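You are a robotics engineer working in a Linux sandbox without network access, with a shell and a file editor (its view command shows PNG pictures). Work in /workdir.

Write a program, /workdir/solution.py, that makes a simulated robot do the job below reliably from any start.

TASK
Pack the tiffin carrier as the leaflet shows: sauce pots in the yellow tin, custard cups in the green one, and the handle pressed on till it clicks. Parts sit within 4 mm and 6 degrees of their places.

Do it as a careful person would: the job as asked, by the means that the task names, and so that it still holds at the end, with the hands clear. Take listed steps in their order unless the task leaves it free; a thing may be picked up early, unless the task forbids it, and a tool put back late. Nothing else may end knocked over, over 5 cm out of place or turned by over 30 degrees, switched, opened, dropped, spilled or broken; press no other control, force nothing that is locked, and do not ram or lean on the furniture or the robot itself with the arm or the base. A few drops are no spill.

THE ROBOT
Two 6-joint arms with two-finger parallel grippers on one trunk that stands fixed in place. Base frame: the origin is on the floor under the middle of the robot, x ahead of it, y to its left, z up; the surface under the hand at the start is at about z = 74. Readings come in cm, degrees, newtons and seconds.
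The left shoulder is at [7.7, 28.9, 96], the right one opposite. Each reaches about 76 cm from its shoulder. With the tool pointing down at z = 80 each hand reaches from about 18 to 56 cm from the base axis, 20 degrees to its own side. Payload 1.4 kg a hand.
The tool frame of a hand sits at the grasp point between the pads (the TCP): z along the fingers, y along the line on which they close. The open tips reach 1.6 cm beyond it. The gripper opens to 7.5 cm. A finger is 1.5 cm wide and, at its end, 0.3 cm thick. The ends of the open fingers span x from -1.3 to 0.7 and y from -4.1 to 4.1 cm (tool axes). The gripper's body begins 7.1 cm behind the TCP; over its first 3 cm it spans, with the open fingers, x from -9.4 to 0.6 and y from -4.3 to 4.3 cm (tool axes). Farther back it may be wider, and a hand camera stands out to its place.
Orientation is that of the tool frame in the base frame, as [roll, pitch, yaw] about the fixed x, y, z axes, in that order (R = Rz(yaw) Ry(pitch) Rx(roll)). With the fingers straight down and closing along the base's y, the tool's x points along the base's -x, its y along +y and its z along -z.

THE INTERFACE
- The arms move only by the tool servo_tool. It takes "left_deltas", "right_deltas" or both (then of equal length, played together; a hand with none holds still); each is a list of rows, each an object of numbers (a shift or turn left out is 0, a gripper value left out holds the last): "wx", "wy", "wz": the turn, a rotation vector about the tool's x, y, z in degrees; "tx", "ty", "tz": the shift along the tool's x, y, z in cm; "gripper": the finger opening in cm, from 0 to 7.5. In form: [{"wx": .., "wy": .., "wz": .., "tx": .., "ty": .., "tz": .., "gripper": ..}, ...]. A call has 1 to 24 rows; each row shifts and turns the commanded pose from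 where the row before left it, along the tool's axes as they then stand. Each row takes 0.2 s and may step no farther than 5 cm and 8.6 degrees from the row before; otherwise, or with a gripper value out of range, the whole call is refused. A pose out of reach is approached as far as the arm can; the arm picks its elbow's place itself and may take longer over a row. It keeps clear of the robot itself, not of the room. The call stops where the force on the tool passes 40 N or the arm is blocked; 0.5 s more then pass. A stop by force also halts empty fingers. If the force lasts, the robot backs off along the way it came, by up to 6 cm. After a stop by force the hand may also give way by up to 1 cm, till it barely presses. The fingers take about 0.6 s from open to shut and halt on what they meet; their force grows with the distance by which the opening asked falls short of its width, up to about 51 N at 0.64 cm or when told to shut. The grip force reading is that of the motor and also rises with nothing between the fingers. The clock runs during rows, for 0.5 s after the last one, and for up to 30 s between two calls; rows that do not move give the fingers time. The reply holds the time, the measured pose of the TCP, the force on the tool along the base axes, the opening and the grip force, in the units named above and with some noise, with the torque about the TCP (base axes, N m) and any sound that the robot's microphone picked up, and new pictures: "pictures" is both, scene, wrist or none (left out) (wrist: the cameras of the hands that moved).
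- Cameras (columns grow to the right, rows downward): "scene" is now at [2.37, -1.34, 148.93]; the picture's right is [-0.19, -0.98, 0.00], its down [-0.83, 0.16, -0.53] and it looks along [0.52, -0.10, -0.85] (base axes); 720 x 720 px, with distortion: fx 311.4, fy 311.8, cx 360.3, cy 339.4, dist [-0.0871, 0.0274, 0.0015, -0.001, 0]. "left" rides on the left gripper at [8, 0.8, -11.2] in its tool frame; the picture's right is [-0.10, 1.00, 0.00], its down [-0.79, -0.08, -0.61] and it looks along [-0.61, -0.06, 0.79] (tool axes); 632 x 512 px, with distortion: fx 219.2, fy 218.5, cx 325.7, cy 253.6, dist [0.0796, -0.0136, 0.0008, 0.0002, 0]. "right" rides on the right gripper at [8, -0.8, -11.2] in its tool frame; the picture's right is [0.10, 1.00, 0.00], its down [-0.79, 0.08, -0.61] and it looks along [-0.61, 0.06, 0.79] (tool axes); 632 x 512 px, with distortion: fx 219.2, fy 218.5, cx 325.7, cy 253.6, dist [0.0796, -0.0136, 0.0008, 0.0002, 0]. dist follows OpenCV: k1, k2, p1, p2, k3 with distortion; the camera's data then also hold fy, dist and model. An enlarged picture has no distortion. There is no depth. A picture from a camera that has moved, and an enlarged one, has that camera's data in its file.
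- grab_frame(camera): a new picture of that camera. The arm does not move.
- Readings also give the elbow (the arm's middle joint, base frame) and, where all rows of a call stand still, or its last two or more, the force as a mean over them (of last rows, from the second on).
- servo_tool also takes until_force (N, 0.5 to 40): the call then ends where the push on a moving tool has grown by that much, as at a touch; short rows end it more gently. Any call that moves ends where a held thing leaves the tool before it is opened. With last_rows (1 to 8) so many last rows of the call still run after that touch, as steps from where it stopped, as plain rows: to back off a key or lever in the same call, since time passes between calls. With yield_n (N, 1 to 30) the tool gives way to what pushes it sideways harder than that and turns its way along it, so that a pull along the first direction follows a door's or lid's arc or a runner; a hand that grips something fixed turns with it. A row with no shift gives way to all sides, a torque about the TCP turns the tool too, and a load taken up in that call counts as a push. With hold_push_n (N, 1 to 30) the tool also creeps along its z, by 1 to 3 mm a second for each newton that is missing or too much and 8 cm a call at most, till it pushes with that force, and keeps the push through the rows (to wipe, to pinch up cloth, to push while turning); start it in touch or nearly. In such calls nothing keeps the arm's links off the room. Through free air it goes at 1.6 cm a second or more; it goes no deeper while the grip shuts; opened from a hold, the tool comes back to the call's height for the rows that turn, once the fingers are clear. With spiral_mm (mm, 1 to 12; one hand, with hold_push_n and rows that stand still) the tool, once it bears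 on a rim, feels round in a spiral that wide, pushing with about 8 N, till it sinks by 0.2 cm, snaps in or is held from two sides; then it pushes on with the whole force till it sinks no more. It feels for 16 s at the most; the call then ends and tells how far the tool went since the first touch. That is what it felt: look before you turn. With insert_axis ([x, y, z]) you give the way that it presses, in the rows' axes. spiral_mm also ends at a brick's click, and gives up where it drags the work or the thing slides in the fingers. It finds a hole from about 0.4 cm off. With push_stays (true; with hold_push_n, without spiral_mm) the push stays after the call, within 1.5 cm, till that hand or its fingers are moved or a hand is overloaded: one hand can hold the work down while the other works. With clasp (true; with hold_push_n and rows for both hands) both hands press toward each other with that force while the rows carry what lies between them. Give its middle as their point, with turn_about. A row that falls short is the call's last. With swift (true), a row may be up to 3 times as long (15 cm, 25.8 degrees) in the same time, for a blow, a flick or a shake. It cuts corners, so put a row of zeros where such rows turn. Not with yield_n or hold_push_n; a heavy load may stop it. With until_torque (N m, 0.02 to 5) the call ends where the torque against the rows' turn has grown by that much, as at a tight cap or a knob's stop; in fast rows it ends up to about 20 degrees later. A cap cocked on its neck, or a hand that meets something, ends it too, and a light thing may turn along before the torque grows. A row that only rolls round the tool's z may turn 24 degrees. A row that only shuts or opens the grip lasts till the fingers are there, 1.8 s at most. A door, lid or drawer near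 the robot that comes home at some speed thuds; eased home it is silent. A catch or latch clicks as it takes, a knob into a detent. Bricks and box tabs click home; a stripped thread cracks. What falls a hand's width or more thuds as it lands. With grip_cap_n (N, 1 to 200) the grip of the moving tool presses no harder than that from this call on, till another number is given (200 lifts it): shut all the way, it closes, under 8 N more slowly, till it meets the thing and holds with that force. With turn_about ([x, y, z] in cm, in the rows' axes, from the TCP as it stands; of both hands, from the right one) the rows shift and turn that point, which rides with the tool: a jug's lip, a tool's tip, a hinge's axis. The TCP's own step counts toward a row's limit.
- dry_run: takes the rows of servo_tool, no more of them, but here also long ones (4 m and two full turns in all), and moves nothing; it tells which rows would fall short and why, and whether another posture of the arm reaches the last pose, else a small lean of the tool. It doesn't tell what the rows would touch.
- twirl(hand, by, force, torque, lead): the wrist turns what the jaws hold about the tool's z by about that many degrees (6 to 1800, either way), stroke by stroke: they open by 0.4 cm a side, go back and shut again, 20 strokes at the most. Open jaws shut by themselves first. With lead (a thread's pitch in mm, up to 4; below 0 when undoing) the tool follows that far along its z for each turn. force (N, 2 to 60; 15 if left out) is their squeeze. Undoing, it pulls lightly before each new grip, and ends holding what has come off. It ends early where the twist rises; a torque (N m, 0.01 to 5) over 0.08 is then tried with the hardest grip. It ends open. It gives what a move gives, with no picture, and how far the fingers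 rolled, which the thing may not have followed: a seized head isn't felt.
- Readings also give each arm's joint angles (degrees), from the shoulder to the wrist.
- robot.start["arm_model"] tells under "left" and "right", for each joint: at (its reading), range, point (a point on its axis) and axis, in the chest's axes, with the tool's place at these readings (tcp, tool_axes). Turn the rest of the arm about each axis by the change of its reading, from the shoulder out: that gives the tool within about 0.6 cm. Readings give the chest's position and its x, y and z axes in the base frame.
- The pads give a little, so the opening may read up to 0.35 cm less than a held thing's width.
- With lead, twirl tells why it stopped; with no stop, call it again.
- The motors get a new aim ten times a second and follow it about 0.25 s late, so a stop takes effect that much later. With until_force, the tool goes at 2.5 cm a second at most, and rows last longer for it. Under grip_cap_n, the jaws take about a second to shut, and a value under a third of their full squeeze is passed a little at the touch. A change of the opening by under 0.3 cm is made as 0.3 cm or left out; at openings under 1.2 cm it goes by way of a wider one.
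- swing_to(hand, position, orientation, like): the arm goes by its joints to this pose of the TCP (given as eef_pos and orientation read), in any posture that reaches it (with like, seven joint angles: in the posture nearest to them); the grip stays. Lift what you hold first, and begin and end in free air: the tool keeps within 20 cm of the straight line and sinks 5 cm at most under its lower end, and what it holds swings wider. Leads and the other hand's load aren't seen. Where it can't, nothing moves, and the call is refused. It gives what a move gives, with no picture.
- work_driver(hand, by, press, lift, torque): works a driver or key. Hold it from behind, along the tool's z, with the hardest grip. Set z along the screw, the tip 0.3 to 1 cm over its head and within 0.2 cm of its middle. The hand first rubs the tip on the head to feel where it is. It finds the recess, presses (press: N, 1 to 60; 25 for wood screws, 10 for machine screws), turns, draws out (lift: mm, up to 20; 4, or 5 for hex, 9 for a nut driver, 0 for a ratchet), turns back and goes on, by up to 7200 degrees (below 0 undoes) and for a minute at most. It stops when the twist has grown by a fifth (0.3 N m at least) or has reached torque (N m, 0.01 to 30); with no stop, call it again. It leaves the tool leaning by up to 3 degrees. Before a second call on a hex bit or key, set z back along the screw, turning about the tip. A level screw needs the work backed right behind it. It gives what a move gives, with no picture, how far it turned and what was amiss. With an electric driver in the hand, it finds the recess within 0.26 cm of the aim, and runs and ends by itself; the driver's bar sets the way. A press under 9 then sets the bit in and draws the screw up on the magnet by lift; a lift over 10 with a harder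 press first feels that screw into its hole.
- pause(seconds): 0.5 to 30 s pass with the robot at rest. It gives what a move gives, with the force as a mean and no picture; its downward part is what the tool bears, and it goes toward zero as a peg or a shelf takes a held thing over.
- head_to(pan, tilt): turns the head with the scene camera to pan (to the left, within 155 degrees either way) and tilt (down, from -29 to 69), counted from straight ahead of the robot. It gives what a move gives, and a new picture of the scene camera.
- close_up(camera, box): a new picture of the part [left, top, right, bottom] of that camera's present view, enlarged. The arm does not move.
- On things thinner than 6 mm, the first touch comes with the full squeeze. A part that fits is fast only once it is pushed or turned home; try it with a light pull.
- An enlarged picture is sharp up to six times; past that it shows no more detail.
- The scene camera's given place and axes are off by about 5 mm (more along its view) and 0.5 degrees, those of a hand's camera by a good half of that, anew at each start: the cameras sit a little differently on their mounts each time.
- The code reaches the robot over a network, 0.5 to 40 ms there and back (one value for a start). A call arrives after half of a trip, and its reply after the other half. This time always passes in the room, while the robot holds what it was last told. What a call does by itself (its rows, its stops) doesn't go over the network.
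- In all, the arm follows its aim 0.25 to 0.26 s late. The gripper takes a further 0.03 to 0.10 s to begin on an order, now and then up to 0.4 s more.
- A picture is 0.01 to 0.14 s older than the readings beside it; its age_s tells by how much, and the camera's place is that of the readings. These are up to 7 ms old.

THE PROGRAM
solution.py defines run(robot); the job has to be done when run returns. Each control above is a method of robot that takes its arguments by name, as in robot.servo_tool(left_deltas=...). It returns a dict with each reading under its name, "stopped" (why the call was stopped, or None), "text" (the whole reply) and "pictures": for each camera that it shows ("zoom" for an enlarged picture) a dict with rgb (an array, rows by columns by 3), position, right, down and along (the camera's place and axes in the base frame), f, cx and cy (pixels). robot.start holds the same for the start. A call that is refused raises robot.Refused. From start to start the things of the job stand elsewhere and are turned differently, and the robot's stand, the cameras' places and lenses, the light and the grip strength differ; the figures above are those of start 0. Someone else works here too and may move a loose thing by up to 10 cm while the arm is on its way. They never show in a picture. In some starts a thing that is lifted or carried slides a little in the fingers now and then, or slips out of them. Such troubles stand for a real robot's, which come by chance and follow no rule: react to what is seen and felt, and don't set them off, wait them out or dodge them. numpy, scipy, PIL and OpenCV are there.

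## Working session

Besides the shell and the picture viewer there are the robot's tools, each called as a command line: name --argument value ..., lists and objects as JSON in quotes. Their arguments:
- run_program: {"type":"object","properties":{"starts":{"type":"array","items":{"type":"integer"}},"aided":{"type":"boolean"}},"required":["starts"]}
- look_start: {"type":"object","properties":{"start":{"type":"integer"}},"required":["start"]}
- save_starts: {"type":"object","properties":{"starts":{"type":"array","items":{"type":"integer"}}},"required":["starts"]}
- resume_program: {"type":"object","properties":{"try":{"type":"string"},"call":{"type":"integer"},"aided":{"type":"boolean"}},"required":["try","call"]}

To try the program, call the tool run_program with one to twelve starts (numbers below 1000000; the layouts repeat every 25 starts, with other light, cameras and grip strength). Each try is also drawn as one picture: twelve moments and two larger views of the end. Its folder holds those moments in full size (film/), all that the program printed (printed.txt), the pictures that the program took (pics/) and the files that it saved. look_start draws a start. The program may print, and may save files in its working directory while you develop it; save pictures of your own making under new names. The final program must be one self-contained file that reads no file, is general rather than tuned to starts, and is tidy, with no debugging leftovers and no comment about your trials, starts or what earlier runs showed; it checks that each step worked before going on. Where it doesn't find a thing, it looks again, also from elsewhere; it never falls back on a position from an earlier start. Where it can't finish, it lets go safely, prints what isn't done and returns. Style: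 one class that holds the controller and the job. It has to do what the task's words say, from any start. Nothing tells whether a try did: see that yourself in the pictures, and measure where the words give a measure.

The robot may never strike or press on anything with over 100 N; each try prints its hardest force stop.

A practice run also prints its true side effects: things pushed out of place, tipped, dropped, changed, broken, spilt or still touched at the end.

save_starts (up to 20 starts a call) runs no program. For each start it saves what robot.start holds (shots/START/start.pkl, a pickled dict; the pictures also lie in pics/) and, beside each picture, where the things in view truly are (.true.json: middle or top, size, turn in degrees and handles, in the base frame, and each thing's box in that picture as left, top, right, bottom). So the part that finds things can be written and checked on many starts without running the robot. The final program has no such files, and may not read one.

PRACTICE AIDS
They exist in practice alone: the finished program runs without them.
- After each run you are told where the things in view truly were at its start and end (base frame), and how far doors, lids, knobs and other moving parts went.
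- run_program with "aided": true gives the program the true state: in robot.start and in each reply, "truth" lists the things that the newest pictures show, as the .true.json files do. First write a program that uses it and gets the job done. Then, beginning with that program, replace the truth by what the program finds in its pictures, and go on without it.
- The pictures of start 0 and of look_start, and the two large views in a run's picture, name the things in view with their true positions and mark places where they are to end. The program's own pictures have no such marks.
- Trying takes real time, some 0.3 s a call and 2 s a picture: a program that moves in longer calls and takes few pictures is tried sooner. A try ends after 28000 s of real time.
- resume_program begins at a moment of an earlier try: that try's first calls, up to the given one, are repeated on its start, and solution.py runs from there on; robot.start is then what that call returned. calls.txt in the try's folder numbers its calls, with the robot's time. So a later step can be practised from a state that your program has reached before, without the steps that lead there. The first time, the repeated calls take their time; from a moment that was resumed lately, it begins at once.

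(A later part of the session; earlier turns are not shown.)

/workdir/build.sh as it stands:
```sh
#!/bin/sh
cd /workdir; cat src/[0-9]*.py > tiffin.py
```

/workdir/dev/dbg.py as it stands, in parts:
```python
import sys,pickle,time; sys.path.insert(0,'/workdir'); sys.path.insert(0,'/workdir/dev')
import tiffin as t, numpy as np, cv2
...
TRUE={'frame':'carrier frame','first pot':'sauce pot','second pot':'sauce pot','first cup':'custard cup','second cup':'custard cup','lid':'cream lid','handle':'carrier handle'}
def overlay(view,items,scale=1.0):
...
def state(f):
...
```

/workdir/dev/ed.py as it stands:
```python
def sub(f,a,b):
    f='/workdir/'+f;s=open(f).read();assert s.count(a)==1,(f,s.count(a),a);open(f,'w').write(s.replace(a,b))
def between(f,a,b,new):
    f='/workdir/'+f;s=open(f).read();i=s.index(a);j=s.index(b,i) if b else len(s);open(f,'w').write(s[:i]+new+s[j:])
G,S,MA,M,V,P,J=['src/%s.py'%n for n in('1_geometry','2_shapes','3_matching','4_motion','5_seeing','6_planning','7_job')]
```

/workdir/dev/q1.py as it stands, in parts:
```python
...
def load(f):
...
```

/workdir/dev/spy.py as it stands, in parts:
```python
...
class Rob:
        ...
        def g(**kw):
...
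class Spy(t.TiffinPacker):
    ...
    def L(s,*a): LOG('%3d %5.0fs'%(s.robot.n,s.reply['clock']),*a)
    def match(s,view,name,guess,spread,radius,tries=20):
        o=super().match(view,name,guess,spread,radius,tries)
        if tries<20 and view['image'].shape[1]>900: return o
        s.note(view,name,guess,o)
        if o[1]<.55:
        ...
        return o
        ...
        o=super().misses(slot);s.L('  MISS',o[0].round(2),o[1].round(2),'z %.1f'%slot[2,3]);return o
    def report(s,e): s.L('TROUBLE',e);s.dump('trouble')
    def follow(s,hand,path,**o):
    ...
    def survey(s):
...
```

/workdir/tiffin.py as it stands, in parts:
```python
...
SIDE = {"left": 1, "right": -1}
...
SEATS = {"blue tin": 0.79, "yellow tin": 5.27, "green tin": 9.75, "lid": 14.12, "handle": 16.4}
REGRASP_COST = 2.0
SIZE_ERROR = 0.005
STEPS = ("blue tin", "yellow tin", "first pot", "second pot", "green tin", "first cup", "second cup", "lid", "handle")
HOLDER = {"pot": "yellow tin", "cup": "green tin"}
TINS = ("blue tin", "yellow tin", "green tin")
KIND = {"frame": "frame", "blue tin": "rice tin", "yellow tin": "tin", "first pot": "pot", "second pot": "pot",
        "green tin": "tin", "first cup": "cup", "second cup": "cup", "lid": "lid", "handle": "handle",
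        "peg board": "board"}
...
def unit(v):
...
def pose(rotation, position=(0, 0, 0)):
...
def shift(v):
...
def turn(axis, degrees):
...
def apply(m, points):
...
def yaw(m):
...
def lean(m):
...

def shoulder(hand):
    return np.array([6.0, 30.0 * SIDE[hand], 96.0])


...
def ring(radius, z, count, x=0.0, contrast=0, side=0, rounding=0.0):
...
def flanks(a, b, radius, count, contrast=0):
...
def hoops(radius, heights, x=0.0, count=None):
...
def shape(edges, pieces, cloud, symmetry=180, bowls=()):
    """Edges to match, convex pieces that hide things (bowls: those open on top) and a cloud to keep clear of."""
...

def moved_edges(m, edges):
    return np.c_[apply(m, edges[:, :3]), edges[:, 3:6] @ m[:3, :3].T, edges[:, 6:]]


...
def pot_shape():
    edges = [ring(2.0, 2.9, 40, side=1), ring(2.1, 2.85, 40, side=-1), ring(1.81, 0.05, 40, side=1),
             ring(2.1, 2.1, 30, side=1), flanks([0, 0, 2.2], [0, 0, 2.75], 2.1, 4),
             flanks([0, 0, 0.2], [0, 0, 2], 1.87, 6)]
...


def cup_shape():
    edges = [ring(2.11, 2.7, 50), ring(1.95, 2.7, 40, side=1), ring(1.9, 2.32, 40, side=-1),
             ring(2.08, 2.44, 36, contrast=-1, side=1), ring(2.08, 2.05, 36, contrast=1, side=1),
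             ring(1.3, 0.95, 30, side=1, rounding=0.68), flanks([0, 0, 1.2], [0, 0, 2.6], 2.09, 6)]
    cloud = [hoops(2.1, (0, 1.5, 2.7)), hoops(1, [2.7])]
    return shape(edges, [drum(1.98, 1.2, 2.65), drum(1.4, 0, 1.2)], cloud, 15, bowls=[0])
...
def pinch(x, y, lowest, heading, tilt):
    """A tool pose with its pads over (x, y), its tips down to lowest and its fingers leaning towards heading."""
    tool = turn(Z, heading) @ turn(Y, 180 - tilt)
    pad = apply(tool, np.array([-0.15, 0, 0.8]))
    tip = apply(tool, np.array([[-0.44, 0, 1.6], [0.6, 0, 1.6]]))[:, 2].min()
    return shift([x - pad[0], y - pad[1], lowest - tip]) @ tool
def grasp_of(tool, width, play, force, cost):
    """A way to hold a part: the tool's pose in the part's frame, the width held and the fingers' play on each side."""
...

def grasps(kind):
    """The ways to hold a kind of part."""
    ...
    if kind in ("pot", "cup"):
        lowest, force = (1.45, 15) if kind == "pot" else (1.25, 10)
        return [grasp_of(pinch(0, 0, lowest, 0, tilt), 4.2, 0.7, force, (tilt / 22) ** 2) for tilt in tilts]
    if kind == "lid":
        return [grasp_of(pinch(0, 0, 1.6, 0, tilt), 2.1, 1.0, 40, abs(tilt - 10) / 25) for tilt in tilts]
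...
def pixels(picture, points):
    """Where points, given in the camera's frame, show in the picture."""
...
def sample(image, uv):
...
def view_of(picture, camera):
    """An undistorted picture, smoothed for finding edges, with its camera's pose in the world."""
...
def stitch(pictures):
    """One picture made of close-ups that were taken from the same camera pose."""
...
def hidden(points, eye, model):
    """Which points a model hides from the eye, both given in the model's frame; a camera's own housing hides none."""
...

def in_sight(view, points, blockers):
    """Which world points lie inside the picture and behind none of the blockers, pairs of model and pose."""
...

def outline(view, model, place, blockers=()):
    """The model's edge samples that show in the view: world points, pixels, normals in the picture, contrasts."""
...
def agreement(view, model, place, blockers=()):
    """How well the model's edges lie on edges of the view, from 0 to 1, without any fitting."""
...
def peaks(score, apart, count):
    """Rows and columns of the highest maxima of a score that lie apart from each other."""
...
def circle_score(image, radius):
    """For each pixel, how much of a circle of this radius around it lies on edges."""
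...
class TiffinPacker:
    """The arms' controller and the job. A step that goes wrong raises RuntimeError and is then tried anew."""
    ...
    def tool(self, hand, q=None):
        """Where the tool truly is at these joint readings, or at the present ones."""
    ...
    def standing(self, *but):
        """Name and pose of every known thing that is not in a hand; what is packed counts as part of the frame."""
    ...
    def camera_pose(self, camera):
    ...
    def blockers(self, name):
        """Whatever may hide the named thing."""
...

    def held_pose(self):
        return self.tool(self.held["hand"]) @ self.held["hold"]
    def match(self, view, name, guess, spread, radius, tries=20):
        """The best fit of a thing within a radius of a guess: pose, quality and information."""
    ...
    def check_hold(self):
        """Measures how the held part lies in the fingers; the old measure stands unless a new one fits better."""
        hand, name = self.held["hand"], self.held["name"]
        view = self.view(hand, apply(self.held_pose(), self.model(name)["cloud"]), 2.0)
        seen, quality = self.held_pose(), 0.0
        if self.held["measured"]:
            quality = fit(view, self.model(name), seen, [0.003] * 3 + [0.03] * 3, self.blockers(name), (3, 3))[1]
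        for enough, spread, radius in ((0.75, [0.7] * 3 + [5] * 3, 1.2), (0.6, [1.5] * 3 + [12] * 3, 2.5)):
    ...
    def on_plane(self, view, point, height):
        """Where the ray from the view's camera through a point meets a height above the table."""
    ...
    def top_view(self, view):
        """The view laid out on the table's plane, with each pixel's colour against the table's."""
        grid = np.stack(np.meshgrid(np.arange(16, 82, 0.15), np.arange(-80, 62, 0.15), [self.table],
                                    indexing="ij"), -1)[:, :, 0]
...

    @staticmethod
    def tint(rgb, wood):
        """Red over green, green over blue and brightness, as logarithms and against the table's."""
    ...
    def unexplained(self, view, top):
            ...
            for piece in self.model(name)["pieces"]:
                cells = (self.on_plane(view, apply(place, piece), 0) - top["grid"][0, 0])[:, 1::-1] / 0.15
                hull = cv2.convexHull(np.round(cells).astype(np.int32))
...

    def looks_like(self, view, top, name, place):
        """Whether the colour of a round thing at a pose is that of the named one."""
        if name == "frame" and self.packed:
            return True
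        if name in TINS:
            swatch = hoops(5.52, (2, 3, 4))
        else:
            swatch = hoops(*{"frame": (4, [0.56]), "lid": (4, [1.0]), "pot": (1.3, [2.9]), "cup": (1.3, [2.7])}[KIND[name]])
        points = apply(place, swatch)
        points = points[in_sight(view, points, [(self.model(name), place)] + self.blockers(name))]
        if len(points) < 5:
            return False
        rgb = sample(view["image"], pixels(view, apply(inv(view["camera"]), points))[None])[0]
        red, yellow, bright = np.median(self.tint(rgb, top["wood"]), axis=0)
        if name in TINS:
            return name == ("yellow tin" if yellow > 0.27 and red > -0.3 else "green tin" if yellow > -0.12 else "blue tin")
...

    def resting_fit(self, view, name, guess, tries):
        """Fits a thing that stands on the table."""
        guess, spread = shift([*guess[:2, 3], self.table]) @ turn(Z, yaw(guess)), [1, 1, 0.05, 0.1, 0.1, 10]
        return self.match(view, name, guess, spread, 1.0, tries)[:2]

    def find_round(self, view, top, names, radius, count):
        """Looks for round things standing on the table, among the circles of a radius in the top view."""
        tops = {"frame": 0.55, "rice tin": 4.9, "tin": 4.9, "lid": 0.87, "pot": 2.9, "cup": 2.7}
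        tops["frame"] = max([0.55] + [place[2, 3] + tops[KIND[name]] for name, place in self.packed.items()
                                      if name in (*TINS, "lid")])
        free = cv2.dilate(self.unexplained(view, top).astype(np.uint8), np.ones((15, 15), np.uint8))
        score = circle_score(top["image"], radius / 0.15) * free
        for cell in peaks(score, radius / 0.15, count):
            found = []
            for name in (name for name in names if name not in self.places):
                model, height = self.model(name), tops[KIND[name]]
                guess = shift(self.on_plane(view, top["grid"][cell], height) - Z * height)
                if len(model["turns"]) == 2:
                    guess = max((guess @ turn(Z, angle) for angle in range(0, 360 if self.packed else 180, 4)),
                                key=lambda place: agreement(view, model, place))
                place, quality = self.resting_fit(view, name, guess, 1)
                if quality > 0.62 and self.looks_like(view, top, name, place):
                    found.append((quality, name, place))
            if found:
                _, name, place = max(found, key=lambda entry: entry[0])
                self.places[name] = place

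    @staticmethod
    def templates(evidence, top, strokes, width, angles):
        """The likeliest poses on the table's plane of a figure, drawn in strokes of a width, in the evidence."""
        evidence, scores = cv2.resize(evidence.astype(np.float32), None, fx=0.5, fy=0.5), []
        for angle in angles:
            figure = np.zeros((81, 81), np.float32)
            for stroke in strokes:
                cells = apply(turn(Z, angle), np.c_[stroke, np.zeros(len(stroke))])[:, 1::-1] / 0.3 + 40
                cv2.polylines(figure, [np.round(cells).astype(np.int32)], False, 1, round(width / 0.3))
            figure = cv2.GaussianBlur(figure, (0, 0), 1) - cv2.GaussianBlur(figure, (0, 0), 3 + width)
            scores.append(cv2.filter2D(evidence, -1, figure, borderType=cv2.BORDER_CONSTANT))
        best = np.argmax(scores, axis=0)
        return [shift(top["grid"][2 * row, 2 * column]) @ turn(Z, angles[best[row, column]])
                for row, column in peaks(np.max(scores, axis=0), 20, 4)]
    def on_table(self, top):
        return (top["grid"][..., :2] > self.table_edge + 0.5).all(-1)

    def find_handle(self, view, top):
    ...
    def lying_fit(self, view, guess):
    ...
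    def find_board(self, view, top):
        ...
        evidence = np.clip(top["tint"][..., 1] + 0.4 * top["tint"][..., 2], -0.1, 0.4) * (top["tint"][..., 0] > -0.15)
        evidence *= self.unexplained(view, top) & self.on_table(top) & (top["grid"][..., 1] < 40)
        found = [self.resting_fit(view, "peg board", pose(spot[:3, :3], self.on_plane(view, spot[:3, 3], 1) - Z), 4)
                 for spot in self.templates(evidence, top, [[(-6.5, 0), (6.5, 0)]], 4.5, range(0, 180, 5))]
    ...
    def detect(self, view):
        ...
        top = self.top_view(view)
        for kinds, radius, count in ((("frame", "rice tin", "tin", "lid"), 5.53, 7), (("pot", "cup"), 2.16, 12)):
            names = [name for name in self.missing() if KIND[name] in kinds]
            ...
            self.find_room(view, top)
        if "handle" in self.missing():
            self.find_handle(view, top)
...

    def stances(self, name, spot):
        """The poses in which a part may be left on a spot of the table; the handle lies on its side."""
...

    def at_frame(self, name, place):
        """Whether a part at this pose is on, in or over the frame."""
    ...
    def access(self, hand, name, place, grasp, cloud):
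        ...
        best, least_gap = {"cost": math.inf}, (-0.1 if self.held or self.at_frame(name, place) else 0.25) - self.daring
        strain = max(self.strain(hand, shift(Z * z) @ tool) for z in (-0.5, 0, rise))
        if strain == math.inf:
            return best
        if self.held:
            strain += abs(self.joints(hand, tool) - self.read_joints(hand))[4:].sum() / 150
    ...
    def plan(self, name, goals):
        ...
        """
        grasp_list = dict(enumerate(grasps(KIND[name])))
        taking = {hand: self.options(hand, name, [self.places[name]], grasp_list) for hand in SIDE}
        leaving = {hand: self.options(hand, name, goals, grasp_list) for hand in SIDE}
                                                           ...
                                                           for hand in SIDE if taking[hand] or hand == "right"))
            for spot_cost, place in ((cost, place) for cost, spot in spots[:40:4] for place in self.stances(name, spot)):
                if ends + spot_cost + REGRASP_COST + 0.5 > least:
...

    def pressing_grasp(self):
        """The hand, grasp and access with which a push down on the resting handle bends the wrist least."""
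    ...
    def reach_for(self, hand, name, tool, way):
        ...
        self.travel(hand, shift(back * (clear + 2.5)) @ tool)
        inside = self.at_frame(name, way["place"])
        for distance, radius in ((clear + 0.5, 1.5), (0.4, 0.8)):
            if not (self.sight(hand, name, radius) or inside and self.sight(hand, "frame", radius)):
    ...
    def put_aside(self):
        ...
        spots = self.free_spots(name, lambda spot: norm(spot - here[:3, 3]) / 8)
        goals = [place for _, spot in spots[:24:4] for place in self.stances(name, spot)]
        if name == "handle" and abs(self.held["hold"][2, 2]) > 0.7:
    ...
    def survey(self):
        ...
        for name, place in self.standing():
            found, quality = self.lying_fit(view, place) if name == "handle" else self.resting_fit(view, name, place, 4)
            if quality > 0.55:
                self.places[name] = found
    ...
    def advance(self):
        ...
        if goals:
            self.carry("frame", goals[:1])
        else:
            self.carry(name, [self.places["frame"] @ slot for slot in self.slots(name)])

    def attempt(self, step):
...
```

View /tmp/m.png

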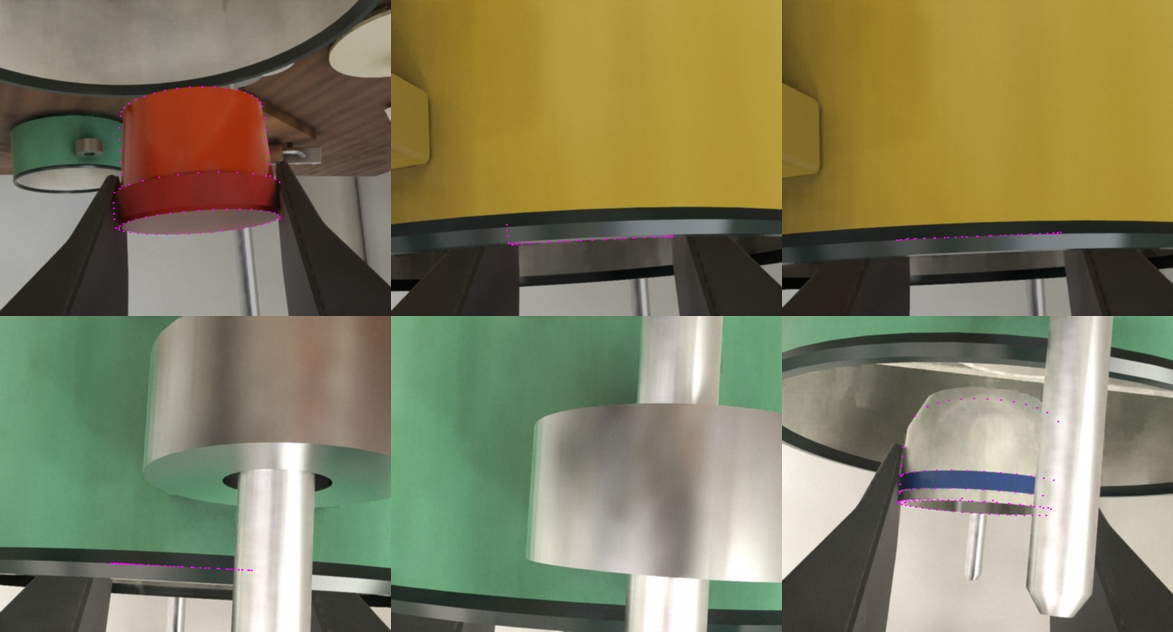

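```bash
cd /workdir; cat > /tmp/e4.py <<'EOF'
import sys; sys.path.insert(0,'/workdir/dev')
from ed import *
sub(G,'''REGRASP_COST = 2.0
''','''PAD = np.array([-0.15, 0.0, 0.8])
SOFT_GRIP = {"pot": 15, "cup": 10}
ON_ITS_SIDE = {"pot": 83, "cup": 90}
RIGHTING_STEP = 72
REGRASP_COST = 2.0
''')
sub(G,'''def shoulder(hand):''','''def tipped(m):
    """The lean of a thing that is too far over to fall back on its base, else 0."""
    return lean(m) if lean(m) > 40 else 0.0


def shoulder(hand):''')
sub(S,'''    pad = apply(tool, np.array([-0.15, 0, 0.8]))
''','''    pad = apply(tool, PAD)
''')
sub(S,'''        lowest, force = (1.45, 15) if kind == "pot" else (1.25, 10)
        return [grasp_of(pinch(0, 0, lowest, 0, tilt), 4.2, 0.7, force, (tilt / 22) ** 2) for tilt in tilts]
''','''        lowest = 1.45 if kind == "pot" else 1.25
        return [grasp_of(pinch(0, 0, lowest, 0, tilt), 4.2, 0.7, SOFT_GRIP[kind], (tilt / 22) ** 2) for tilt in tilts]
''')
sub(S,'''def grasps(kind):''','''def righting_grasps(kind):
    """The ways to hold a tipped pot or cup across its axis, from all round, with the pads clear of the table."""
    return [grasp_of(shift(Z * (1.5 + 0.6 * math.cos(math.radians(angle)))) @ turn(Y, 180 - angle) @ shift(-PAD),
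                     4.2, 0.7, SOFT_GRIP[kind], 0) for angle in range(-180, 180, 6)]


def grasps(kind):''')
sub(S,'''def moved_edges(m, edges):''','''def resting(model, spot, heading, tilt):
    """The pose of a thing that touches a level surface, with its middle over a spot and tipped towards a heading."""
    place = turn(Z, heading) @ turn(Y, tilt) @ shift(-model["centre"])
    return shift(spot - Z * apply(place, np.vstack(model["pieces"]))[:, 2].min()) @ place


def moved_edges(m, edges):''')
sub(S,'''ring(2.1, 2.85, 40, side=-1), ring(1.81, 0.05, 40, side=1),
             ring(2.1, 2.1, 30, side=1), flanks''','''ring(2.1, 2.85, 40, side=-1), ring(1.81, 0.05, 40),
             ring(2.1, 2.1, 30), flanks''')
sub(S,'''             ring(1.3, 0.95, 30, side=1, rounding=0.68), flanks([0, 0, 1.2], [0, 0, 2.6], 2.09, 6)]
''','''             belly, belly * [1, 1, 1, -1, -1, -1, 1, 1, 1], flanks([0, 0, 1.2], [0, 0, 2.6], 2.09, 6)]
''')
sub(S,'''def cup_shape():
''','''def cup_shape():
    belly = ring(1.3, 0.95, 30, side=1, rounding=0.68)
''')
# planning
between(P,'    def stances(','    def at_frame','''    def stances(self, name, spot, tilt):
        """The poses in which a part may be left on a spot of the table, tipped by so much; the handle lies flat."""
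        if name == "handle":
            lying = shift(0.9 * Z) @ turn(X, 88) @ shift(-2.9 * Z)
            return [shift(spot) @ turn(Z, angle) @ lying for angle in range(0, 360, 45)]
        if KIND[name] in HOLDER and tilt:
            return [resting(self.model(name), spot, angle, tilt) for angle in range(0, 360, 30 if tilt < 150 else 360)]
        step = 30 if len(self.model(name)["turns"]) == 2 else 180
        return [shift(spot) @ turn(Z, angle) for angle in range(0, 180, step)]

''')
sub(P,'''        strain = max(self.strain(hand, shift(Z * z) @ tool) for z in (-0.5, 0, rise))
        if strain == math.inf:
            return best
''','''        if tool[2, 2] > -0.3 or KIND[name] in HOLDER and abs(tool[2, 1]) > 0.3:
            return best
        strain = max(self.strain(hand, shift(Z * z) @ tool) for z in (-0.5, 0, rise))
        if strain == math.inf:
            return best
        strain += 8 * max(0.6 - self.exposure(hand, tool, name, place), 0)
''')
sub(P,'''        grasp_list = dict(enumerate(grasps(KIND[name])))
''','''        tilt = tipped(self.places[name]) if KIND[name] in HOLDER else 0
        grasp_list = dict(enumerate((righting_grasps if tilt or tipped(goals[0]) else grasps)(KIND[name])))
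''')
sub(P,'for place in self.stances(name, spot)):','for place in self.stances(name, spot, tilt)):')
sub(P,'''    def pressing_grasp(self):''','''    def righting_goals(self, name):
        """Poses on free spots in which a tipped pot or cup is one step nearer to upright."""
        here = self.places[name]
        spots = self.free_spots(name, lambda spot: norm(spot - here[:3, 3]) / 12 + min(
            abs(norm((spot - shoulder(hand))[:2]) - 38) for hand in SIDE) / 4)
        return [place for _, spot in spots[:20:4] for place in self.stances(name, spot, lean(here) - RIGHTING_STEP)]

    def pressing_grasp(self):''')
# seeing
sub(V,'''    def held_pose(self):''','''    def exposure(self, hand, tool, name, place):
        """The share of a part's upper half that a hand's camera, at a tool pose, sees past the other things."""
        model, eye = self.model(name), (tool @ self.arms[hand]["mount"])[:3, 3]
        points = apply(place, model["cloud"][::len(model["cloud"]) // 24])
        points = points[points[:, 2] > apply(place, model["centre"])[2]]
        return np.mean(unhidden(eye, points, [(self.model(other), there) for other, there in self.standing(name)]))

    def held_pose(self):''')
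between(MA,'def in_sight(','def outline(','''def unhidden(eye, points, blockers):
    """Which world points lie behind none of the blockers, pairs of model and pose."""
    ok, rays = np.ones(len(points), bool), unit(points - eye)
    for model, place in blockers:
        offset = apply(place, model["centre"]) - eye
        near = ok & (offset @ offset - (rays @ offset) ** 2 < (model["size"] + 0.5) ** 2)
        if near.any():
            back = inv(place)
            ok[near] = ~hidden(apply(back, points[near]), apply(back, eye), model)
    return ok


def in_sight(view, points, blockers):
    """Which world points lie inside the picture and behind none of the blockers."""
    seen = apply(inv(view["camera"]), points)
    uv = pixels(view, seen)
    ok = (seen[:, 2] > 1) & (uv > 3).all(1) & (uv < np.array(view["image"].shape[1::-1]) - 4).all(1)
    ok[ok] = unhidden(view["camera"][:3, 3], points[ok], blockers)
    return ok


''')
sub(V,'''        hand, name = self.held["hand"], self.held["name"]
        view = self.view(hand, apply(self.held_pose(), self.model(name)["cloud"]), 2.0)
''','''        hand, name = self.held["hand"], self.held["name"]
        if self.exposure(hand, self.tool(hand), name, self.held_pose()) < 0.5:
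            return
        view = self.view(hand, apply(self.held_pose(), self.model(name)["cloud"]), 2.0)
''')
between(V,'    def looks_like(','    def resting_fit','''    def looks_like(self, view, top, name, place):
        """Whether the colour of a large round thing at a pose is that of the named one."""
        if name == "frame" and self.packed:
            return True
        points = apply(place, hoops(5.52, (2, 3, 4)) if name in TINS else hoops(4, [1.0 if name == "lid" else 0.56]))
        points = points[in_sight(view, points, [(self.model(name), place)] + self.blockers(name))]
        if len(points) < 5:
            return False
        rgb = sample(view["image"], pixels(view, apply(inv(view["camera"]), points))[None])[0]
        red, yellow, bright = np.median(self.tint(rgb, top["wood"]), axis=0)
        if name not in TINS:
            return red < -0.1 and bright > 0.2
        return name == ("yellow tin" if yellow > 0.27 and red > -0.3 else "green tin" if yellow > -0.12 else "blue tin")

''')
between(V,'    def resting_fit','    @staticmethod\n    def templates','''    def resting_fit(self, view, name, guess, tries):
        """Fits a thing that stands on the table."""
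        guess, spread = shift([*guess[:2, 3], self.table]) @ turn(Z, yaw(guess)), [1, 1, 0.05, 0.1, 0.1, 10]
        return self.match(view, name, guess, spread, 1.0, tries)[:2]

    def find_large(self, view, top, names):
        """Looks for the frame, the tins or the lid among the circles of their size in the top view."""
        tops = {"rice tin": 4.9, "tin": 4.9, "lid": 0.87}
        tops["frame"] = max([0.55] + [place[2, 3] + tops[KIND[name]] for name, place in self.packed.items()
                                      if KIND[name] in tops])
        free = cv2.dilate(self.unexplained(view, top).astype(np.uint8), np.ones((15, 15), np.uint8))
        for cell in peaks(circle_score(top["image"], 5.53 / CELL) * free, 5.53 / CELL, 7):
            found = []
            for name in (name for name in names if name not in self.places):
                model, height = self.model(name), tops[KIND[name]]
                guess = shift(self.on_plane(view, top["grid"][cell], height) - Z * height)
                if name != "lid":
                    guess = max((guess @ turn(Z, angle) for angle in range(0, 360 if self.packed else 180, 4)),
                                key=lambda place: agreement(view, model, place))
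                place, quality = self.resting_fit(view, name, guess, 1)
                if quality > 0.62 and self.looks_like(view, top, name, place):
                    found.append((quality, name, place))
            if found:
                _, name, place = max(found, key=lambda entry: entry[0])
                self.places[name] = place

    def find_small(self, view, top, name):
        """Looks by its colour for a pot or cup, which may stand either way up or lie on its side."""
        red, bright = top["tint"][..., 0], top["tint"][..., 2]
        colour = red > 0.15 if KIND[name] == "pot" else (red < -0.1) & (bright > 0.2) & ~self.wide_pale(view, top)
        score = cv2.GaussianBlur(np.float32(colour & self.unexplained(view, top) & self.on_table(top)), (0, 0), 8)
        ways = [(0, 0), (0, 180)] + [(heading, ON_ITS_SIDE[KIND[name]]) for heading in range(0, 360, 20)]
        best, least = None, 0.6
        for cell in (cell for cell in peaks(score, 3 / CELL, 4) if score[cell] > 0.25):
            spot = self.on_plane(view, top["grid"][cell], 1.5) - 1.5 * Z
            for heading, tilt in ways:
                guess = resting(self.model(name), spot, heading, tilt)
                place, quality, _ = self.match(view, name, guess, [1, 1, 0.05, 1, 1, 10], 1.0, 2)
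                if quality - 0.05 * bool(tilt) > least:
                    best, least = place, quality - 0.05 * bool(tilt)
                if least > 0.8:
                    break
        if best is not None:
            self.places[name] = best

''')
between(V,'''        for kinds, radius, count in''','''        if "handle" in self.missing''','''        large = [name for name in self.missing() if name in ("frame", *TINS, "lid")]
        if large:
            self.find_large(view, top, large)
        if not len(self.backdrop):
            self.find_room(view, top)
        for name in self.missing():
            if KIND[name] in HOLDER:
                self.find_small(view, top, name)
''')
sub(V,'np.arange(16, 82, 0.15), np.arange(-80, 62, 0.15)','np.arange(16, 82, CELL), np.arange(-80, 62, CELL)')
sub(V,'[:, 1::-1] / 0.15','[:, 1::-1] / CELL')
sub(G,'SIZE_ERROR = 0.005\n','SIZE_ERROR = 0.005\nCELL = 0.15  # of the view from above\n')
# job
sub(J,'''        inside = self.at_frame(name, way["place"])
''','''        inside = self.at_frame(name, way["place"]) or self.exposure(hand, tool, name, way["place"]) < 0.5
''')
sub(J,'for place in self.stances(name, spot)]','for place in self.stances(name, spot, tipped(here))]')
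sub(J,'''            found, quality = self.lying_fit(view, place) if name == "handle" else self.resting_fit(view, name, place, 4)
''','''            if KIND[name] in HOLDER and lean(place) > 8:
                del self.places[name]
                continue
            found, quality = self.lying_fit(view, place) if name == "handle" else self.resting_fit(view, name, place, 4)
''')
sub(J,'''            self.carry("frame", goals[:1])
        else:''','''            self.carry("frame", goals[:1])
        elif KIND[name] in HOLDER and tipped(self.places[name]):
            self.carry(name, self.righting_goals(name))
        else:''')
EOF
python3 /tmp/e4.py; ./build.sh; (python3 dev/d1.py 0 > /tmp/a0.txt 2>&1 &  python3 dev/d1.py 1 > /tmp/a1.txt 2>&1; wait); cat /tmp/a0.txt /tmp/a1.txt | sed 's/  */ /g; s/\[ /[/g; s/|.*tin [^c]*cup/cup/' | cut -c1-230
```

```text
1 5s missing [] cup [-0.7 -0.4 0.1] cup [-0.8 -0.4 0.1] handle [-0.8 -0.3 0. ] -0 peg board [51.2 -38.5 75.2] -
2 6s missing ['first cup', 'second cup'] | lid [0.5 0.1 0. ] blue tin [0.8 -0.2 0.2] -1 green tin [0.7 0.3 0.2] -1 yellow tin [0.5 -0.2 0.2] 0 frame [0.8 -0.1 0. ] 0 pot [0.6 -0.4 0.1] pot [0.7 -0.4 0. ] handle [0.1 0.6 0.5] -0 pe
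4 5s missing ['first cup', 'second cup'] | lid [-0.2 -0.3 0. ] green tin [-0.3 -0.1 0.2] -0 yellow tin [-0.2 -0.1 0.3] -0 frame [-0.1 -0.2 0.1] -1 blue tin [-0.1 -0.1 0.3] -0 pot [-0.1 -0.2 0.1] pot [-0. -0.2 0. ] handle [-0.5 -0.
10 3s missing [] cup [-0.1 0.7 0. ] cup [0. 0. 0.] handle [-0.2 -0. -0.2] 1 peg board [52.7 -26.2 75.1] -
3 7s missing ['first cup', 'second cup'] | lid [0. -0.1 0. ] frame [0. -0.1 0.1] -0 yellow tin [-0.1 -0.1 0.3] 0 blue tin [-0.1 -0.1 0.2] 0 green tin [-0.1 0.1 0.3] 0 pot [-0.1 -0.2 0.1] pot [-0.1 -0.2 0. ] handle [-0. 0. 0.1] 0 p
7 5s missing [] cup [0.3 -0.4 0.1] cup [0.2 -0.3 0.1] handle [-0.1 -0. 0.5] 0 peg board [62.9 -39.3 75.2] -
```

```bash
cd /workdir; cat > /tmp/d2.py <<'EOF'
import sys; sys.path.insert(0,'/workdir/dev')
from dbg import *
from tiffin import *
class R: pass
ims=[]
for i in (2,4,3):
    r,zs=pickle.load(open('runs/011_start%d/log.pkl'%i,'rb'))
    R.start=pickle.load(open(f'shots/{i}/start.pkl','rb'));p=t.TiffinPacker(R);p.reply=r;p.lenses['scene']=r['pictures']['scene']
    v=t.view_of(t.stitch(zs),p.camera_pose('scene'));p.detect(v);top=p.top_view(v)
    red, bright = top["tint"][..., 0], top["tint"][..., 2]
    colour=(red < -0.1) & (bright > 0.2) & ~p.wide_pale(v, top)& p.unexplained(v, top) & p.on_table(top)
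    im=top['image'].clip(0,255).astype(np.uint8).copy();im[colour]=(255,0,255);ims.append(im[::-1,::-1])
cv2.imwrite('/tmp/m.png',cv2.resize(np.vstack(ims)[...,::-1],None,fx=.7,fy=.7))
EOF
python3 /tmp/d2.py
```

```text
(no output)
```

View /tmp/m.png

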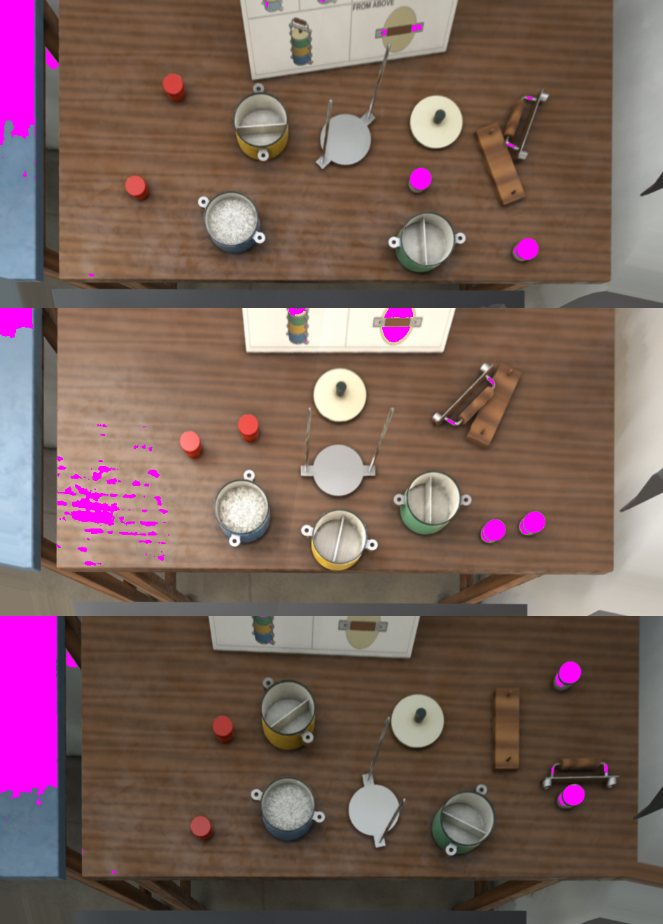

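```bash
cd /workdir; cat > /tmp/e5.py <<'EOF'
import sys; sys.path.insert(0,'/workdir/dev')
from ed import *
sub(V,''' & self.on_table(top) & (top["grid"][..., 1] < 40)
''',''' & self.on_table(top)
''')
sub(V,'''        return (top["grid"][..., :2] > self.table_edge + 0.5).all(-1)
''','''        return (top["grid"][..., :2] > self.table_edge + 0.5).all(-1) & (top["grid"][..., 1] < LEFTMOST)
''')
sub(G,'CELL = 0.15  # of the view from above\n','CELL = 0.15  # of the view from above\nLEFTMOST = 44.0\n')
sub(V,'''        score = cv2.GaussianBlur(np.float32(colour & self.unexplained(view, top) & self.on_table(top)), (0, 0), 8)
''','''        colour = np.float32(colour & self.unexplained(view, top) & self.on_table(top))
        score = cv2.GaussianBlur(colour, (0, 0), 8) - cv2.GaussianBlur(colour, (0, 0), 24)
''')
sub(V,'peaks(score, 3 / CELL, 4) if score[cell] > 0.25)','peaks(score, 3 / CELL, 5) if score[cell] > 0.2)')
EOF
python3 /tmp/e5.py; ./build.sh; (python3 dev/d1.py 0 > /tmp/a0.txt 2>&1 &  python3 dev/d1.py 1 > /tmp/a1.txt 2>&1; wait); cat /tmp/a0.txt /tmp/a1.txt | sed 's/  */ /g; s/\[ /[/g; s/|.*tin [^p]*pot/pot/' | cut -c1-230
cat > /tmp/d3.py <<'EOF'
import sys; sys.path.insert(0,'/workdir/dev')
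from d3 import *
d='runs/027_start4';p,_=state(d+'/s225_search.pkz')
for nums in ((246,247),(256,257),(501,502)):
    v=tv(d,nums,p);top=p.top_view(v);p.places.pop('first pot',0)
    om=p.match
    def m(*a): o=om(*a);o[1]>.55 and print('  ',o[0][:3,3].round(1),'lean %.0f q%.2f'%(lean(o[0]),o[1]));return o
    p.match=m;p.find_small(v,top,'first pot');p.match=om;print(lean(p.places['first pot']))
t0=time.time();g=p.righting_goals('first pot');o=p.plan('first pot',g);print(time.time()-t0,o[0],o[2]['cost'],o[3] is g,(o[2]['place']@o[1]['tool']).round(2))
EOF
python3 /tmp/d3.py
```

```text
1 5s missing [] pot [-0.9 -0.5 0. ] pot [-0.9 -0.4 0. ] cup [-0.7 -0.4 0.1] cup [-0.8 -0.4 0.1] handle [-0.8 -0.3 0. ] -0 peg board [51.2 -38.5 75.2] -
2 5s missing [] pot [0.6 -0.4 0.1] pot [0.7 -0.4 0. ] cup [0.6 0.5 0. ] cup [0.6 0.1 0. ] handle [0.1 0.6 0.5] -0 peg board [0.6 0.2 0. ] 90
4 5s missing [] pot [-0.1 -0.2 0.1] pot [-0. -0.2 0. ] cup [-0.4 0. 0. ] cup [-0.4 0. 0. ] handle [-0.5 -0. 0.1] 1 peg board [60.5 -43.4 75.1] -
10 3s missing [] pot [-0.2 -0.1 0. ] pot [0.1 -0.2 0. ] cup [-0.1 0.7 0. ] cup [0. 0. 0.] handle [-0.2 -0. -0.2] 1 peg board [52.7 -26.2 75.1] -
3 5s missing [] pot [-0.1 -0.2 0.1] pot [-0.1 -0.2 0. ] cup [0. -0.1 0.1] cup [-0. -0. 0.] handle [-0. 0. 0.1] 0 peg board [57.1 -46.1 75.2] -
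7 4s missing [] pot [-0.3 -0.3 0. ] pot [-0.2 -0.3 0. ] cup [0.3 -0.4 0.1] cup [0.2 -0.3 0.1] handle [-0.1 -0. 0.5] 0 peg board [62.9 -39.3 75.2] -
   [37.9 -6.2 76.7] lean 180 q0.94
179.91182876369905
   [37.9 -6.2 76.7] lean 180 q0.92
179.9342657897763
   [37.9 -6.2 76.7] lean 180 q0.93
179.90101324764453
21.157851219177246 right 0.9650358245079438 True [[-0.67 -0.    0.74 37.17]
 [-0.    1.   -0.   -6.19]
 [-0.74 -0.   -0.67 76.06]
 [ 0.    0.    0.    1.  ]]
```

```bash
cd /workdir; cat > /tmp/e6.py <<'EOF'
import sys; sys.path.insert(0,'/workdir/dev')
from ed import *
sub('dev/spy.py','''    def report(s,e)''','''    def find_small(s,view,top,name):
        s.quiet=[];super().find_small(view,top,name);qs,s.quiet=s.quiet,None
        if name in s.places and (s.attempts or t.lean(s.places[name])>8):
            w=s.places[name];s.k+=1;c=t.apply(w,s.model(name)['centre']);g=min([x for x in s.robot.truth if x['name']==TRUE[name]],key=lambda x:np.linalg.norm(c-x['centre']),default=None)
            s.L('SMALL#%d'%s.k,name,c.round(1),'lean %.0f'%t.lean(w),'best q by stance',[max([round(q,2) for l,q in qs if a<=l<b],default=0) for a,b in((0,40),(40,140),(140,181))],'true',g and (g['centre'],g['tilt']))
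            u,v=t.pixels(view,t.apply(t.inv(view['camera']),c[None]))[0].astype(int);im=overlay(view,[(s.model(name),w,s.blockers(name),(255,0,255))],4)
            cv2.imwrite('f%03d.jpg'%s.k,im[max(4*v-180,0):4*v+180,max(4*u-180,0):4*u+180,::-1])
    def report(s,e)''')
sub('dev/spy.py','''        if tries<20 and view['image'].shape[1]>900: return o
''','''        if getattr(s,'quiet',None) is not None: s.quiet.append((t.lean(o[0]),float(o[1])));return o
        if tries<20 and view['image'].shape[1]>900: return o
''')
EOF
python3 /tmp/e6.py; cp solution.py dev/wrapper.py; cat > solution.py <<'EOF'
import sys; sys.path.insert(0,'/workdir/dev')
from spy import *
import spy
class T(Spy):
    def run(s):
        s.prepare();s.survey()
        for name in ('first cup','first pot'):
            def tip(tilt):
                here=s.places[name];spots=s.free_spots(name,lambda spot:t.norm(spot-here[:3,3])/12+min(abs(t.norm((spot-t.shoulder(h))[:2])-38) for h in t.SIDE)/4)
                s.carry(name,[p for _,spot in spots[:12:4] for p in s.stances(name,spot,tilt)])
            for k in range(5):
                if name not in s.places or t.lean(s.places[name])>150: break
                s.attempt(lambda:tip(t.tipped(s.places[name])+72));s.clear_hands();s.places.pop(name,0);s.survey()
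            s.L('=== now right it')
            for k in range(5):
                if name not in s.places or not t.tipped(s.places[name]): break
                s.attempt(lambda:s.carry(name,s.righting_goals(name)));s.clear_hands();s.survey()
def run(robot): spy.run(robot,T)
EOF
```

```text
(no output)
```

run_program --starts '[29,28]' --aided true

```text
start 29: the program ran to its end; ended at 495 s after 247 calls; force stops 0; side effects: none; picture: runs/028_start29/film.png
truly, at the start (base frame, cm): carrier frame middle [46.9, -10.3, 82.8], turned -89.0 degrees; blue tin middle [37.0, 9.6, 76.5], turned 168.0 degrees; yellow tin middle [31.2, -10.1, 76.5], turned 78.0 degrees; green tin middle [39.0, -29.0, 76.5], turned -90.0 degrees; sauce pot middle [54.9, 8.6, 75.4], turned -6.0 degrees; sauce pot middle [51.4, 20.6, 75.4], turned -91.0 degrees; custard cup middle [33.6, -42.6, 75.3], turned 132.0 degrees; custard cup middle [35.3, -50.8, 75.3], turned -77.0 degrees; cream lid middle [62.8, -10.5, 75.6], turned -23.0 degrees; carrier handle middle [61.2, -37.5, 75.7], turned -45.0 degrees
truly, at the end (base frame, cm): carrier frame middle [46.9, -10.3, 82.8], turned -89.0 degrees; blue tin middle [37.0, 9.6, 76.5], turned 168.0 degrees; yellow tin middle [31.2, -10.1, 76.5], turned 78.0 degrees; green tin middle [39.0, -29.0, 76.5], turned -90.0 degrees; sauce pot middle [54.9, 8.6, 75.4], turned -6.0 degrees; sauce pot middle [35.6, 24.5, 75.4], turned -112.0 degrees; custard cup middle [33.6, -42.6, 75.3], turned 132.0 degrees; custard cup middle [37.5, -40.0, 75.3], turned -54.0 degrees; cream lid middle [62.8, -10.5, 75.6], turned -23.0 degrees; carrier handle middle [61.2, -37.5, 75.7], turned -45.0 degrees
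packed 0

start 28: the program ran to its end; ended at 359 s after 163 calls; force stops 0; side effects: none; picture: runs/028_start28/film.png
truly, at the start (base frame, cm): carrier frame middle [40.0, -18.0, 82.8], turned -169.0 degrees; blue tin middle [39.2, 0.3, 76.5], turned 70.0 degrees; yellow tin middle [58.5, 0.2, 76.5], turned 36.0 degrees; green tin middle [36.3, -36.0, 76.5], turned -27.0 degrees; sauce pot middle [35.6, 18.4, 75.4], turned -108.0 degrees; sauce pot middle [56.3, 13.8, 75.4], turned 176.0 degrees; custard cup middle [42.2, -58.9, 75.3], turned 46.0 degrees; cream lid middle [58.8, -27.1, 75.6], turned -35.0 degrees; carrier handle middle [47.7, -61.3, 74.9], turned 91.0 degrees; peg board middle [57.0, -46.0, 75.1], turned -90.0 degrees; copper cooler middle [37.0, 75.6, 79.1], turned -90.0 degrees
truly, at the end (base frame, cm): carrier frame middle [40.0, -18.0, 82.8], turned -169.0 degrees; blue tin middle [39.2, 0.3, 76.5], turned 70.0 degrees; yellow tin middle [58.5, 0.2, 76.5], turned 36.0 degrees; green tin middle [36.3, -36.0, 76.5], turned -27.0 degrees; sauce pot middle [35.6, 18.4, 75.4], turned -108.0 degrees; sauce pot middle [39.9, 13.0, 75.4], turned 112.0 degrees; custard cup middle [45.3, -28.1, 75.9], turned -14.0 degrees; custard cup middle [42.2, -58.9, 75.3], turned 46.0 degrees; cream lid middle [58.8, -27.1, 75.6], turned -35.0 degrees; carrier handle middle [47.7, -61.3, 74.9], turned 91.0 degrees
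packed 0
```

```bash
cd /workdir; for s in 29 28; do grep "SMALL\|PLAN\|TROUBLE\|===\|TEXT\|SURVEY missing \['\|Error" runs/028_start$s/log.txt | sed 's/  */ /g; s/\[ /[/g' | cut -c1-170; echo; done
```

```text
 11 8s PLAN first cup right grasp [0.3 0. 2.7] lean 36 direct [40.3 -44. 76. ] yaw 0 cost 0.3 8.1s
 37 67s SMALL#10 first cup [43.9 -41.1 76.5] lean 89 best q by stance [0.55, 0.81, 0.59] true ([44.5, -41.0, 76.0], 85)
 37 67s PLAN first cup right grasp [0.8 0. 1.6] lean 1 relay [44.9 -47.2 76.5] yaw 60 cost 0.0 9.9s
 61 111s SMALL#15 first cup [45.9 -45.5 76.5] lean 89 best q by stance [0.41, 0.69, 0.54] true ([46.5, -45.4, 76.0], 85)
 61 111s PLAN first cup right grasp [-0.4 0. 0.4] lean 49 direct [41.1 -44. 77.7] yaw 180 cost 1.3 1.7s
 83 150s SMALL#21 first cup [40.4 -44.3 75.9] lean 180 best q by stance [0.43, 0.46, 0.79] true ([41.1, -44.3, 75.3], 180)
 83 150s === now right it
 83 150s PLAN first cup right grasp [-0.3 0. 0.2] lean 30 direct [40.3 -44. 77.2] yaw 180 cost 0.3 12.1s
 94 182s TROUBLE the right arm was stopped: stopped in row 19 (right hand): the held thing left the tool; the commanded pose is now the measured one
 97 186s SMALL#26 first cup [36.7 -40. 75.9] lean 1 best q by stance [0.75, 0.75, 0.5] true ([37.5, -40.0, 75.3], 0)
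 97 186s PLAN first pot left grasp [-0.7 0. 2.3] lean 48 direct [42.2 24. 76.2] yaw 0 cost 0.0 7.6s
129 242s SMALL#32 first pot [43.6 24.1 76.4] lean 82 best q by stance [0.58, 0.88, 0.43] true ([44.4, 23.9, 76.0], 82)
129 242s PLAN first pot left grasp [-0.5 0. 0.5] lean 50 direct [42.9 24. 77.9] yaw 180 cost 0.8 0.9s
141 263s TROUBLE the left arm was stopped: stopped in row 8 (left hand): the held thing left the tool; the commanded pose is now the measured one
144 268s SMALL#37 first pot [44.1 26.8 76. ] lean 0 best q by stance [0.9, 0, 0] true ([45.0, 26.7, 75.4], 0)
144 268s PLAN first pot left grasp [-0.6 0. 2.4] lean 42 direct [42.2 26. 76.2] yaw 0 cost 0.2 7.9s
167 313s SMALL#43 first pot [46.2 27.8 76.4] lean 82 best q by stance [0.54, 0.92, 0.53] true ([47.0, 27.6, 76.0], 82)
167 313s PLAN first pot left grasp [-0.8 0. 1.6] lean 4 relay [30.8 22.8 76.2] yaw 60 cost 0.1 12.6s
187 355s SMALL#49 first pot [31.1 24. 76.4] lean 82 best q by stance [0.41, 0.98, 0.54] true ([32.0, 23.9, 76.0], 82)
187 355s PLAN first pot left grasp [-0.6 0. 0.6] lean 44 direct [42.9 24. 77.9] yaw 180 cost 0.9 1.0s
211 393s SMALL#55 first pot [41.5 21.6 75.9] lean 180 best q by stance [0.54, 0.55, 0.83] true ([42.3, 21.4, 75.4], 180)
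211 393s === now right it
211 393s PLAN first pot left grasp [-0.3 0. 0.2] lean 30 direct [42.2 24. 77.3] yaw 180 cost 0.2 13.9s
233 442s SMALL#61 first pot [44.1 23.3 76.4] lean 82 best q by stance [0.49, 0.94, 0.53] true ([44.9, 23.2, 75.9], 82)
233 442s PLAN first pot left grasp [-0.8 0. 1.5] lean 2 relay [30.1 24. 76.2] yaw 0 cost 0.0 48.0s
244 490s TROUBLE the left arm was stopped: stopped in row 9 (left hand): the held thing left the tool; the commanded pose is now the measured one
247 495s SMALL#66 first pot [34.7 24.5 76. ] lean 0 best q by stance [0.76, 0.5, 0.47] true ([35.6, 24.5, 75.4], 0)

 11 8s PLAN first cup right grasp [-0.7 0. 2.3] lean 48 direct [40.6 -46. 76. ] yaw 0 cost 3.2 8.0s
 37 68s SURVEY missing ['first cup'] table 74.55 frame [-0. -0.3 0.6] -0; handle [-0.3 -0.3 0.6] 0
 37 68s === now right it
 37 68s PLAN first pot left grasp [-0.7 0. 2.3] lean 48 direct [42.5 22. 76.2] yaw 0 cost 0.0 7.0s
 70 126s SMALL#17 first pot [44.2 27.9 76.4] lean 82 best q by stance [0.57, 0.93, 0.47] true ([44.2, 28.1, 76.0], 82)
 70 126s SMALL#18 first cup [44.9 -27.5 76.5] lean 90 best q by stance [0.44, 0.66, 0.43] true ([45.3, -28.1, 75.9], 61)
 70 126s PLAN first pot left grasp [-0.5 0. 0.5] lean 50 direct [43.2 28. 77.9] yaw 180 cost 0.7 0.8s
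 92 164s SMALL#23 first pot [42. 26.1 75.9] lean 180 best q by stance [0.44, 0, 0.87] true ([41.9, 26.4, 75.4], 180)
 92 164s SURVEY missing ['first cup'] table 74.55 frame [-0. -0.3 0.6] -0; handle [-0.3 -0.3 0.6] 0
 92 164s === now right it
 92 164s PLAN first pot left grasp [-0.3 0. 0.2] lean 30 direct [42.5 26. 77.3] yaw 180 cost 0.1 11.7s
117 216s SMALL#30 first pot [43.5 20.4 76.4] lean 82 best q by stance [0.43, 0.95, 0.56] true ([43.5, 20.6, 76.0], 82)
117 216s SMALL#31 first cup [44.9 -27.5 76.5] lean 90 best q by stance [0.43, 0.65, 0.4] true ([45.3, -28.1, 75.9], 61)
117 216s PLAN first pot left grasp [-0.8 0. 1.8] lean 10 relay [33.1 10.7 76.2] yaw -150 cost 0.0 38.6s
141 288s SMALL#37 first pot [32.1 9.8 76.4] lean 82 best q by stance [0.47, 0.91, 0.53] true ([32.1, 10.0, 76.0], 82)
141 288s SURVEY missing ['first cup'] table 74.55 frame [-0. -0.3 0.6] -0; handle [-0.3 -0.3 0.6] 0
141 288s PLAN first pot left grasp [-0.7 0. 2.2] lean 28 direct [33.6 10. 74.9] yaw 0 cost 0.5 65.8s
163 358s SMALL#44 first pot [39.8 12.7 76. ] lean 1 best q by stance [0.78, 0.52, 0.47] true ([39.9, 13.0, 75.4], 0)
163 358s SURVEY missing ['first cup'] table 74.55 frame [-0. -0.3 0.6] -0; handle [-0.3 -0.3 0.6] 0
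```

```bash
cd /workdir; ./ctx 028_start29 83 94 | grep fit | cut -c1-70; ./ctx 028_start29 38 50 | grep fit | cut -c1-70; python3 mont.py /tmp/m.png 4 0.6 runs/028_start29/f0{10,21,26}.jpg runs/028_start28/f018.jpg runs/028_start29/f0{11,14,22,25}.jpg
```

```text
 85 168s fit#22 hand first cup q0.71 d [0.14 -0.22 0.22 -1.43 -2.17 0.
 87 170s fit#23 hand first cup q0.68 d [0.02 0.09 0.03 -0.54 -0.45 0.5
 89 171s fit#24 hand first cup q0.66 d [-0.02 0.09 -0.69 0.73 -0.67 -0
 93 176s fit#25 hand first cup q0.63 d [-0.05 0. -0.11 0.27 -0.65 3.61
 39 83s fit#11 hand first cup q0.80 d [0.1 0.63 -0.17 2.35 3.29 2.35] 
 41 84s fit#12 hand first cup q0.82 d [-0.13 0.04 -0.14 0.75 1.05 0.53
 43 86s fit#13 hand first cup q0.81 d [-0.01 0.13 -0.03 0.31 0.44 0.2 
```

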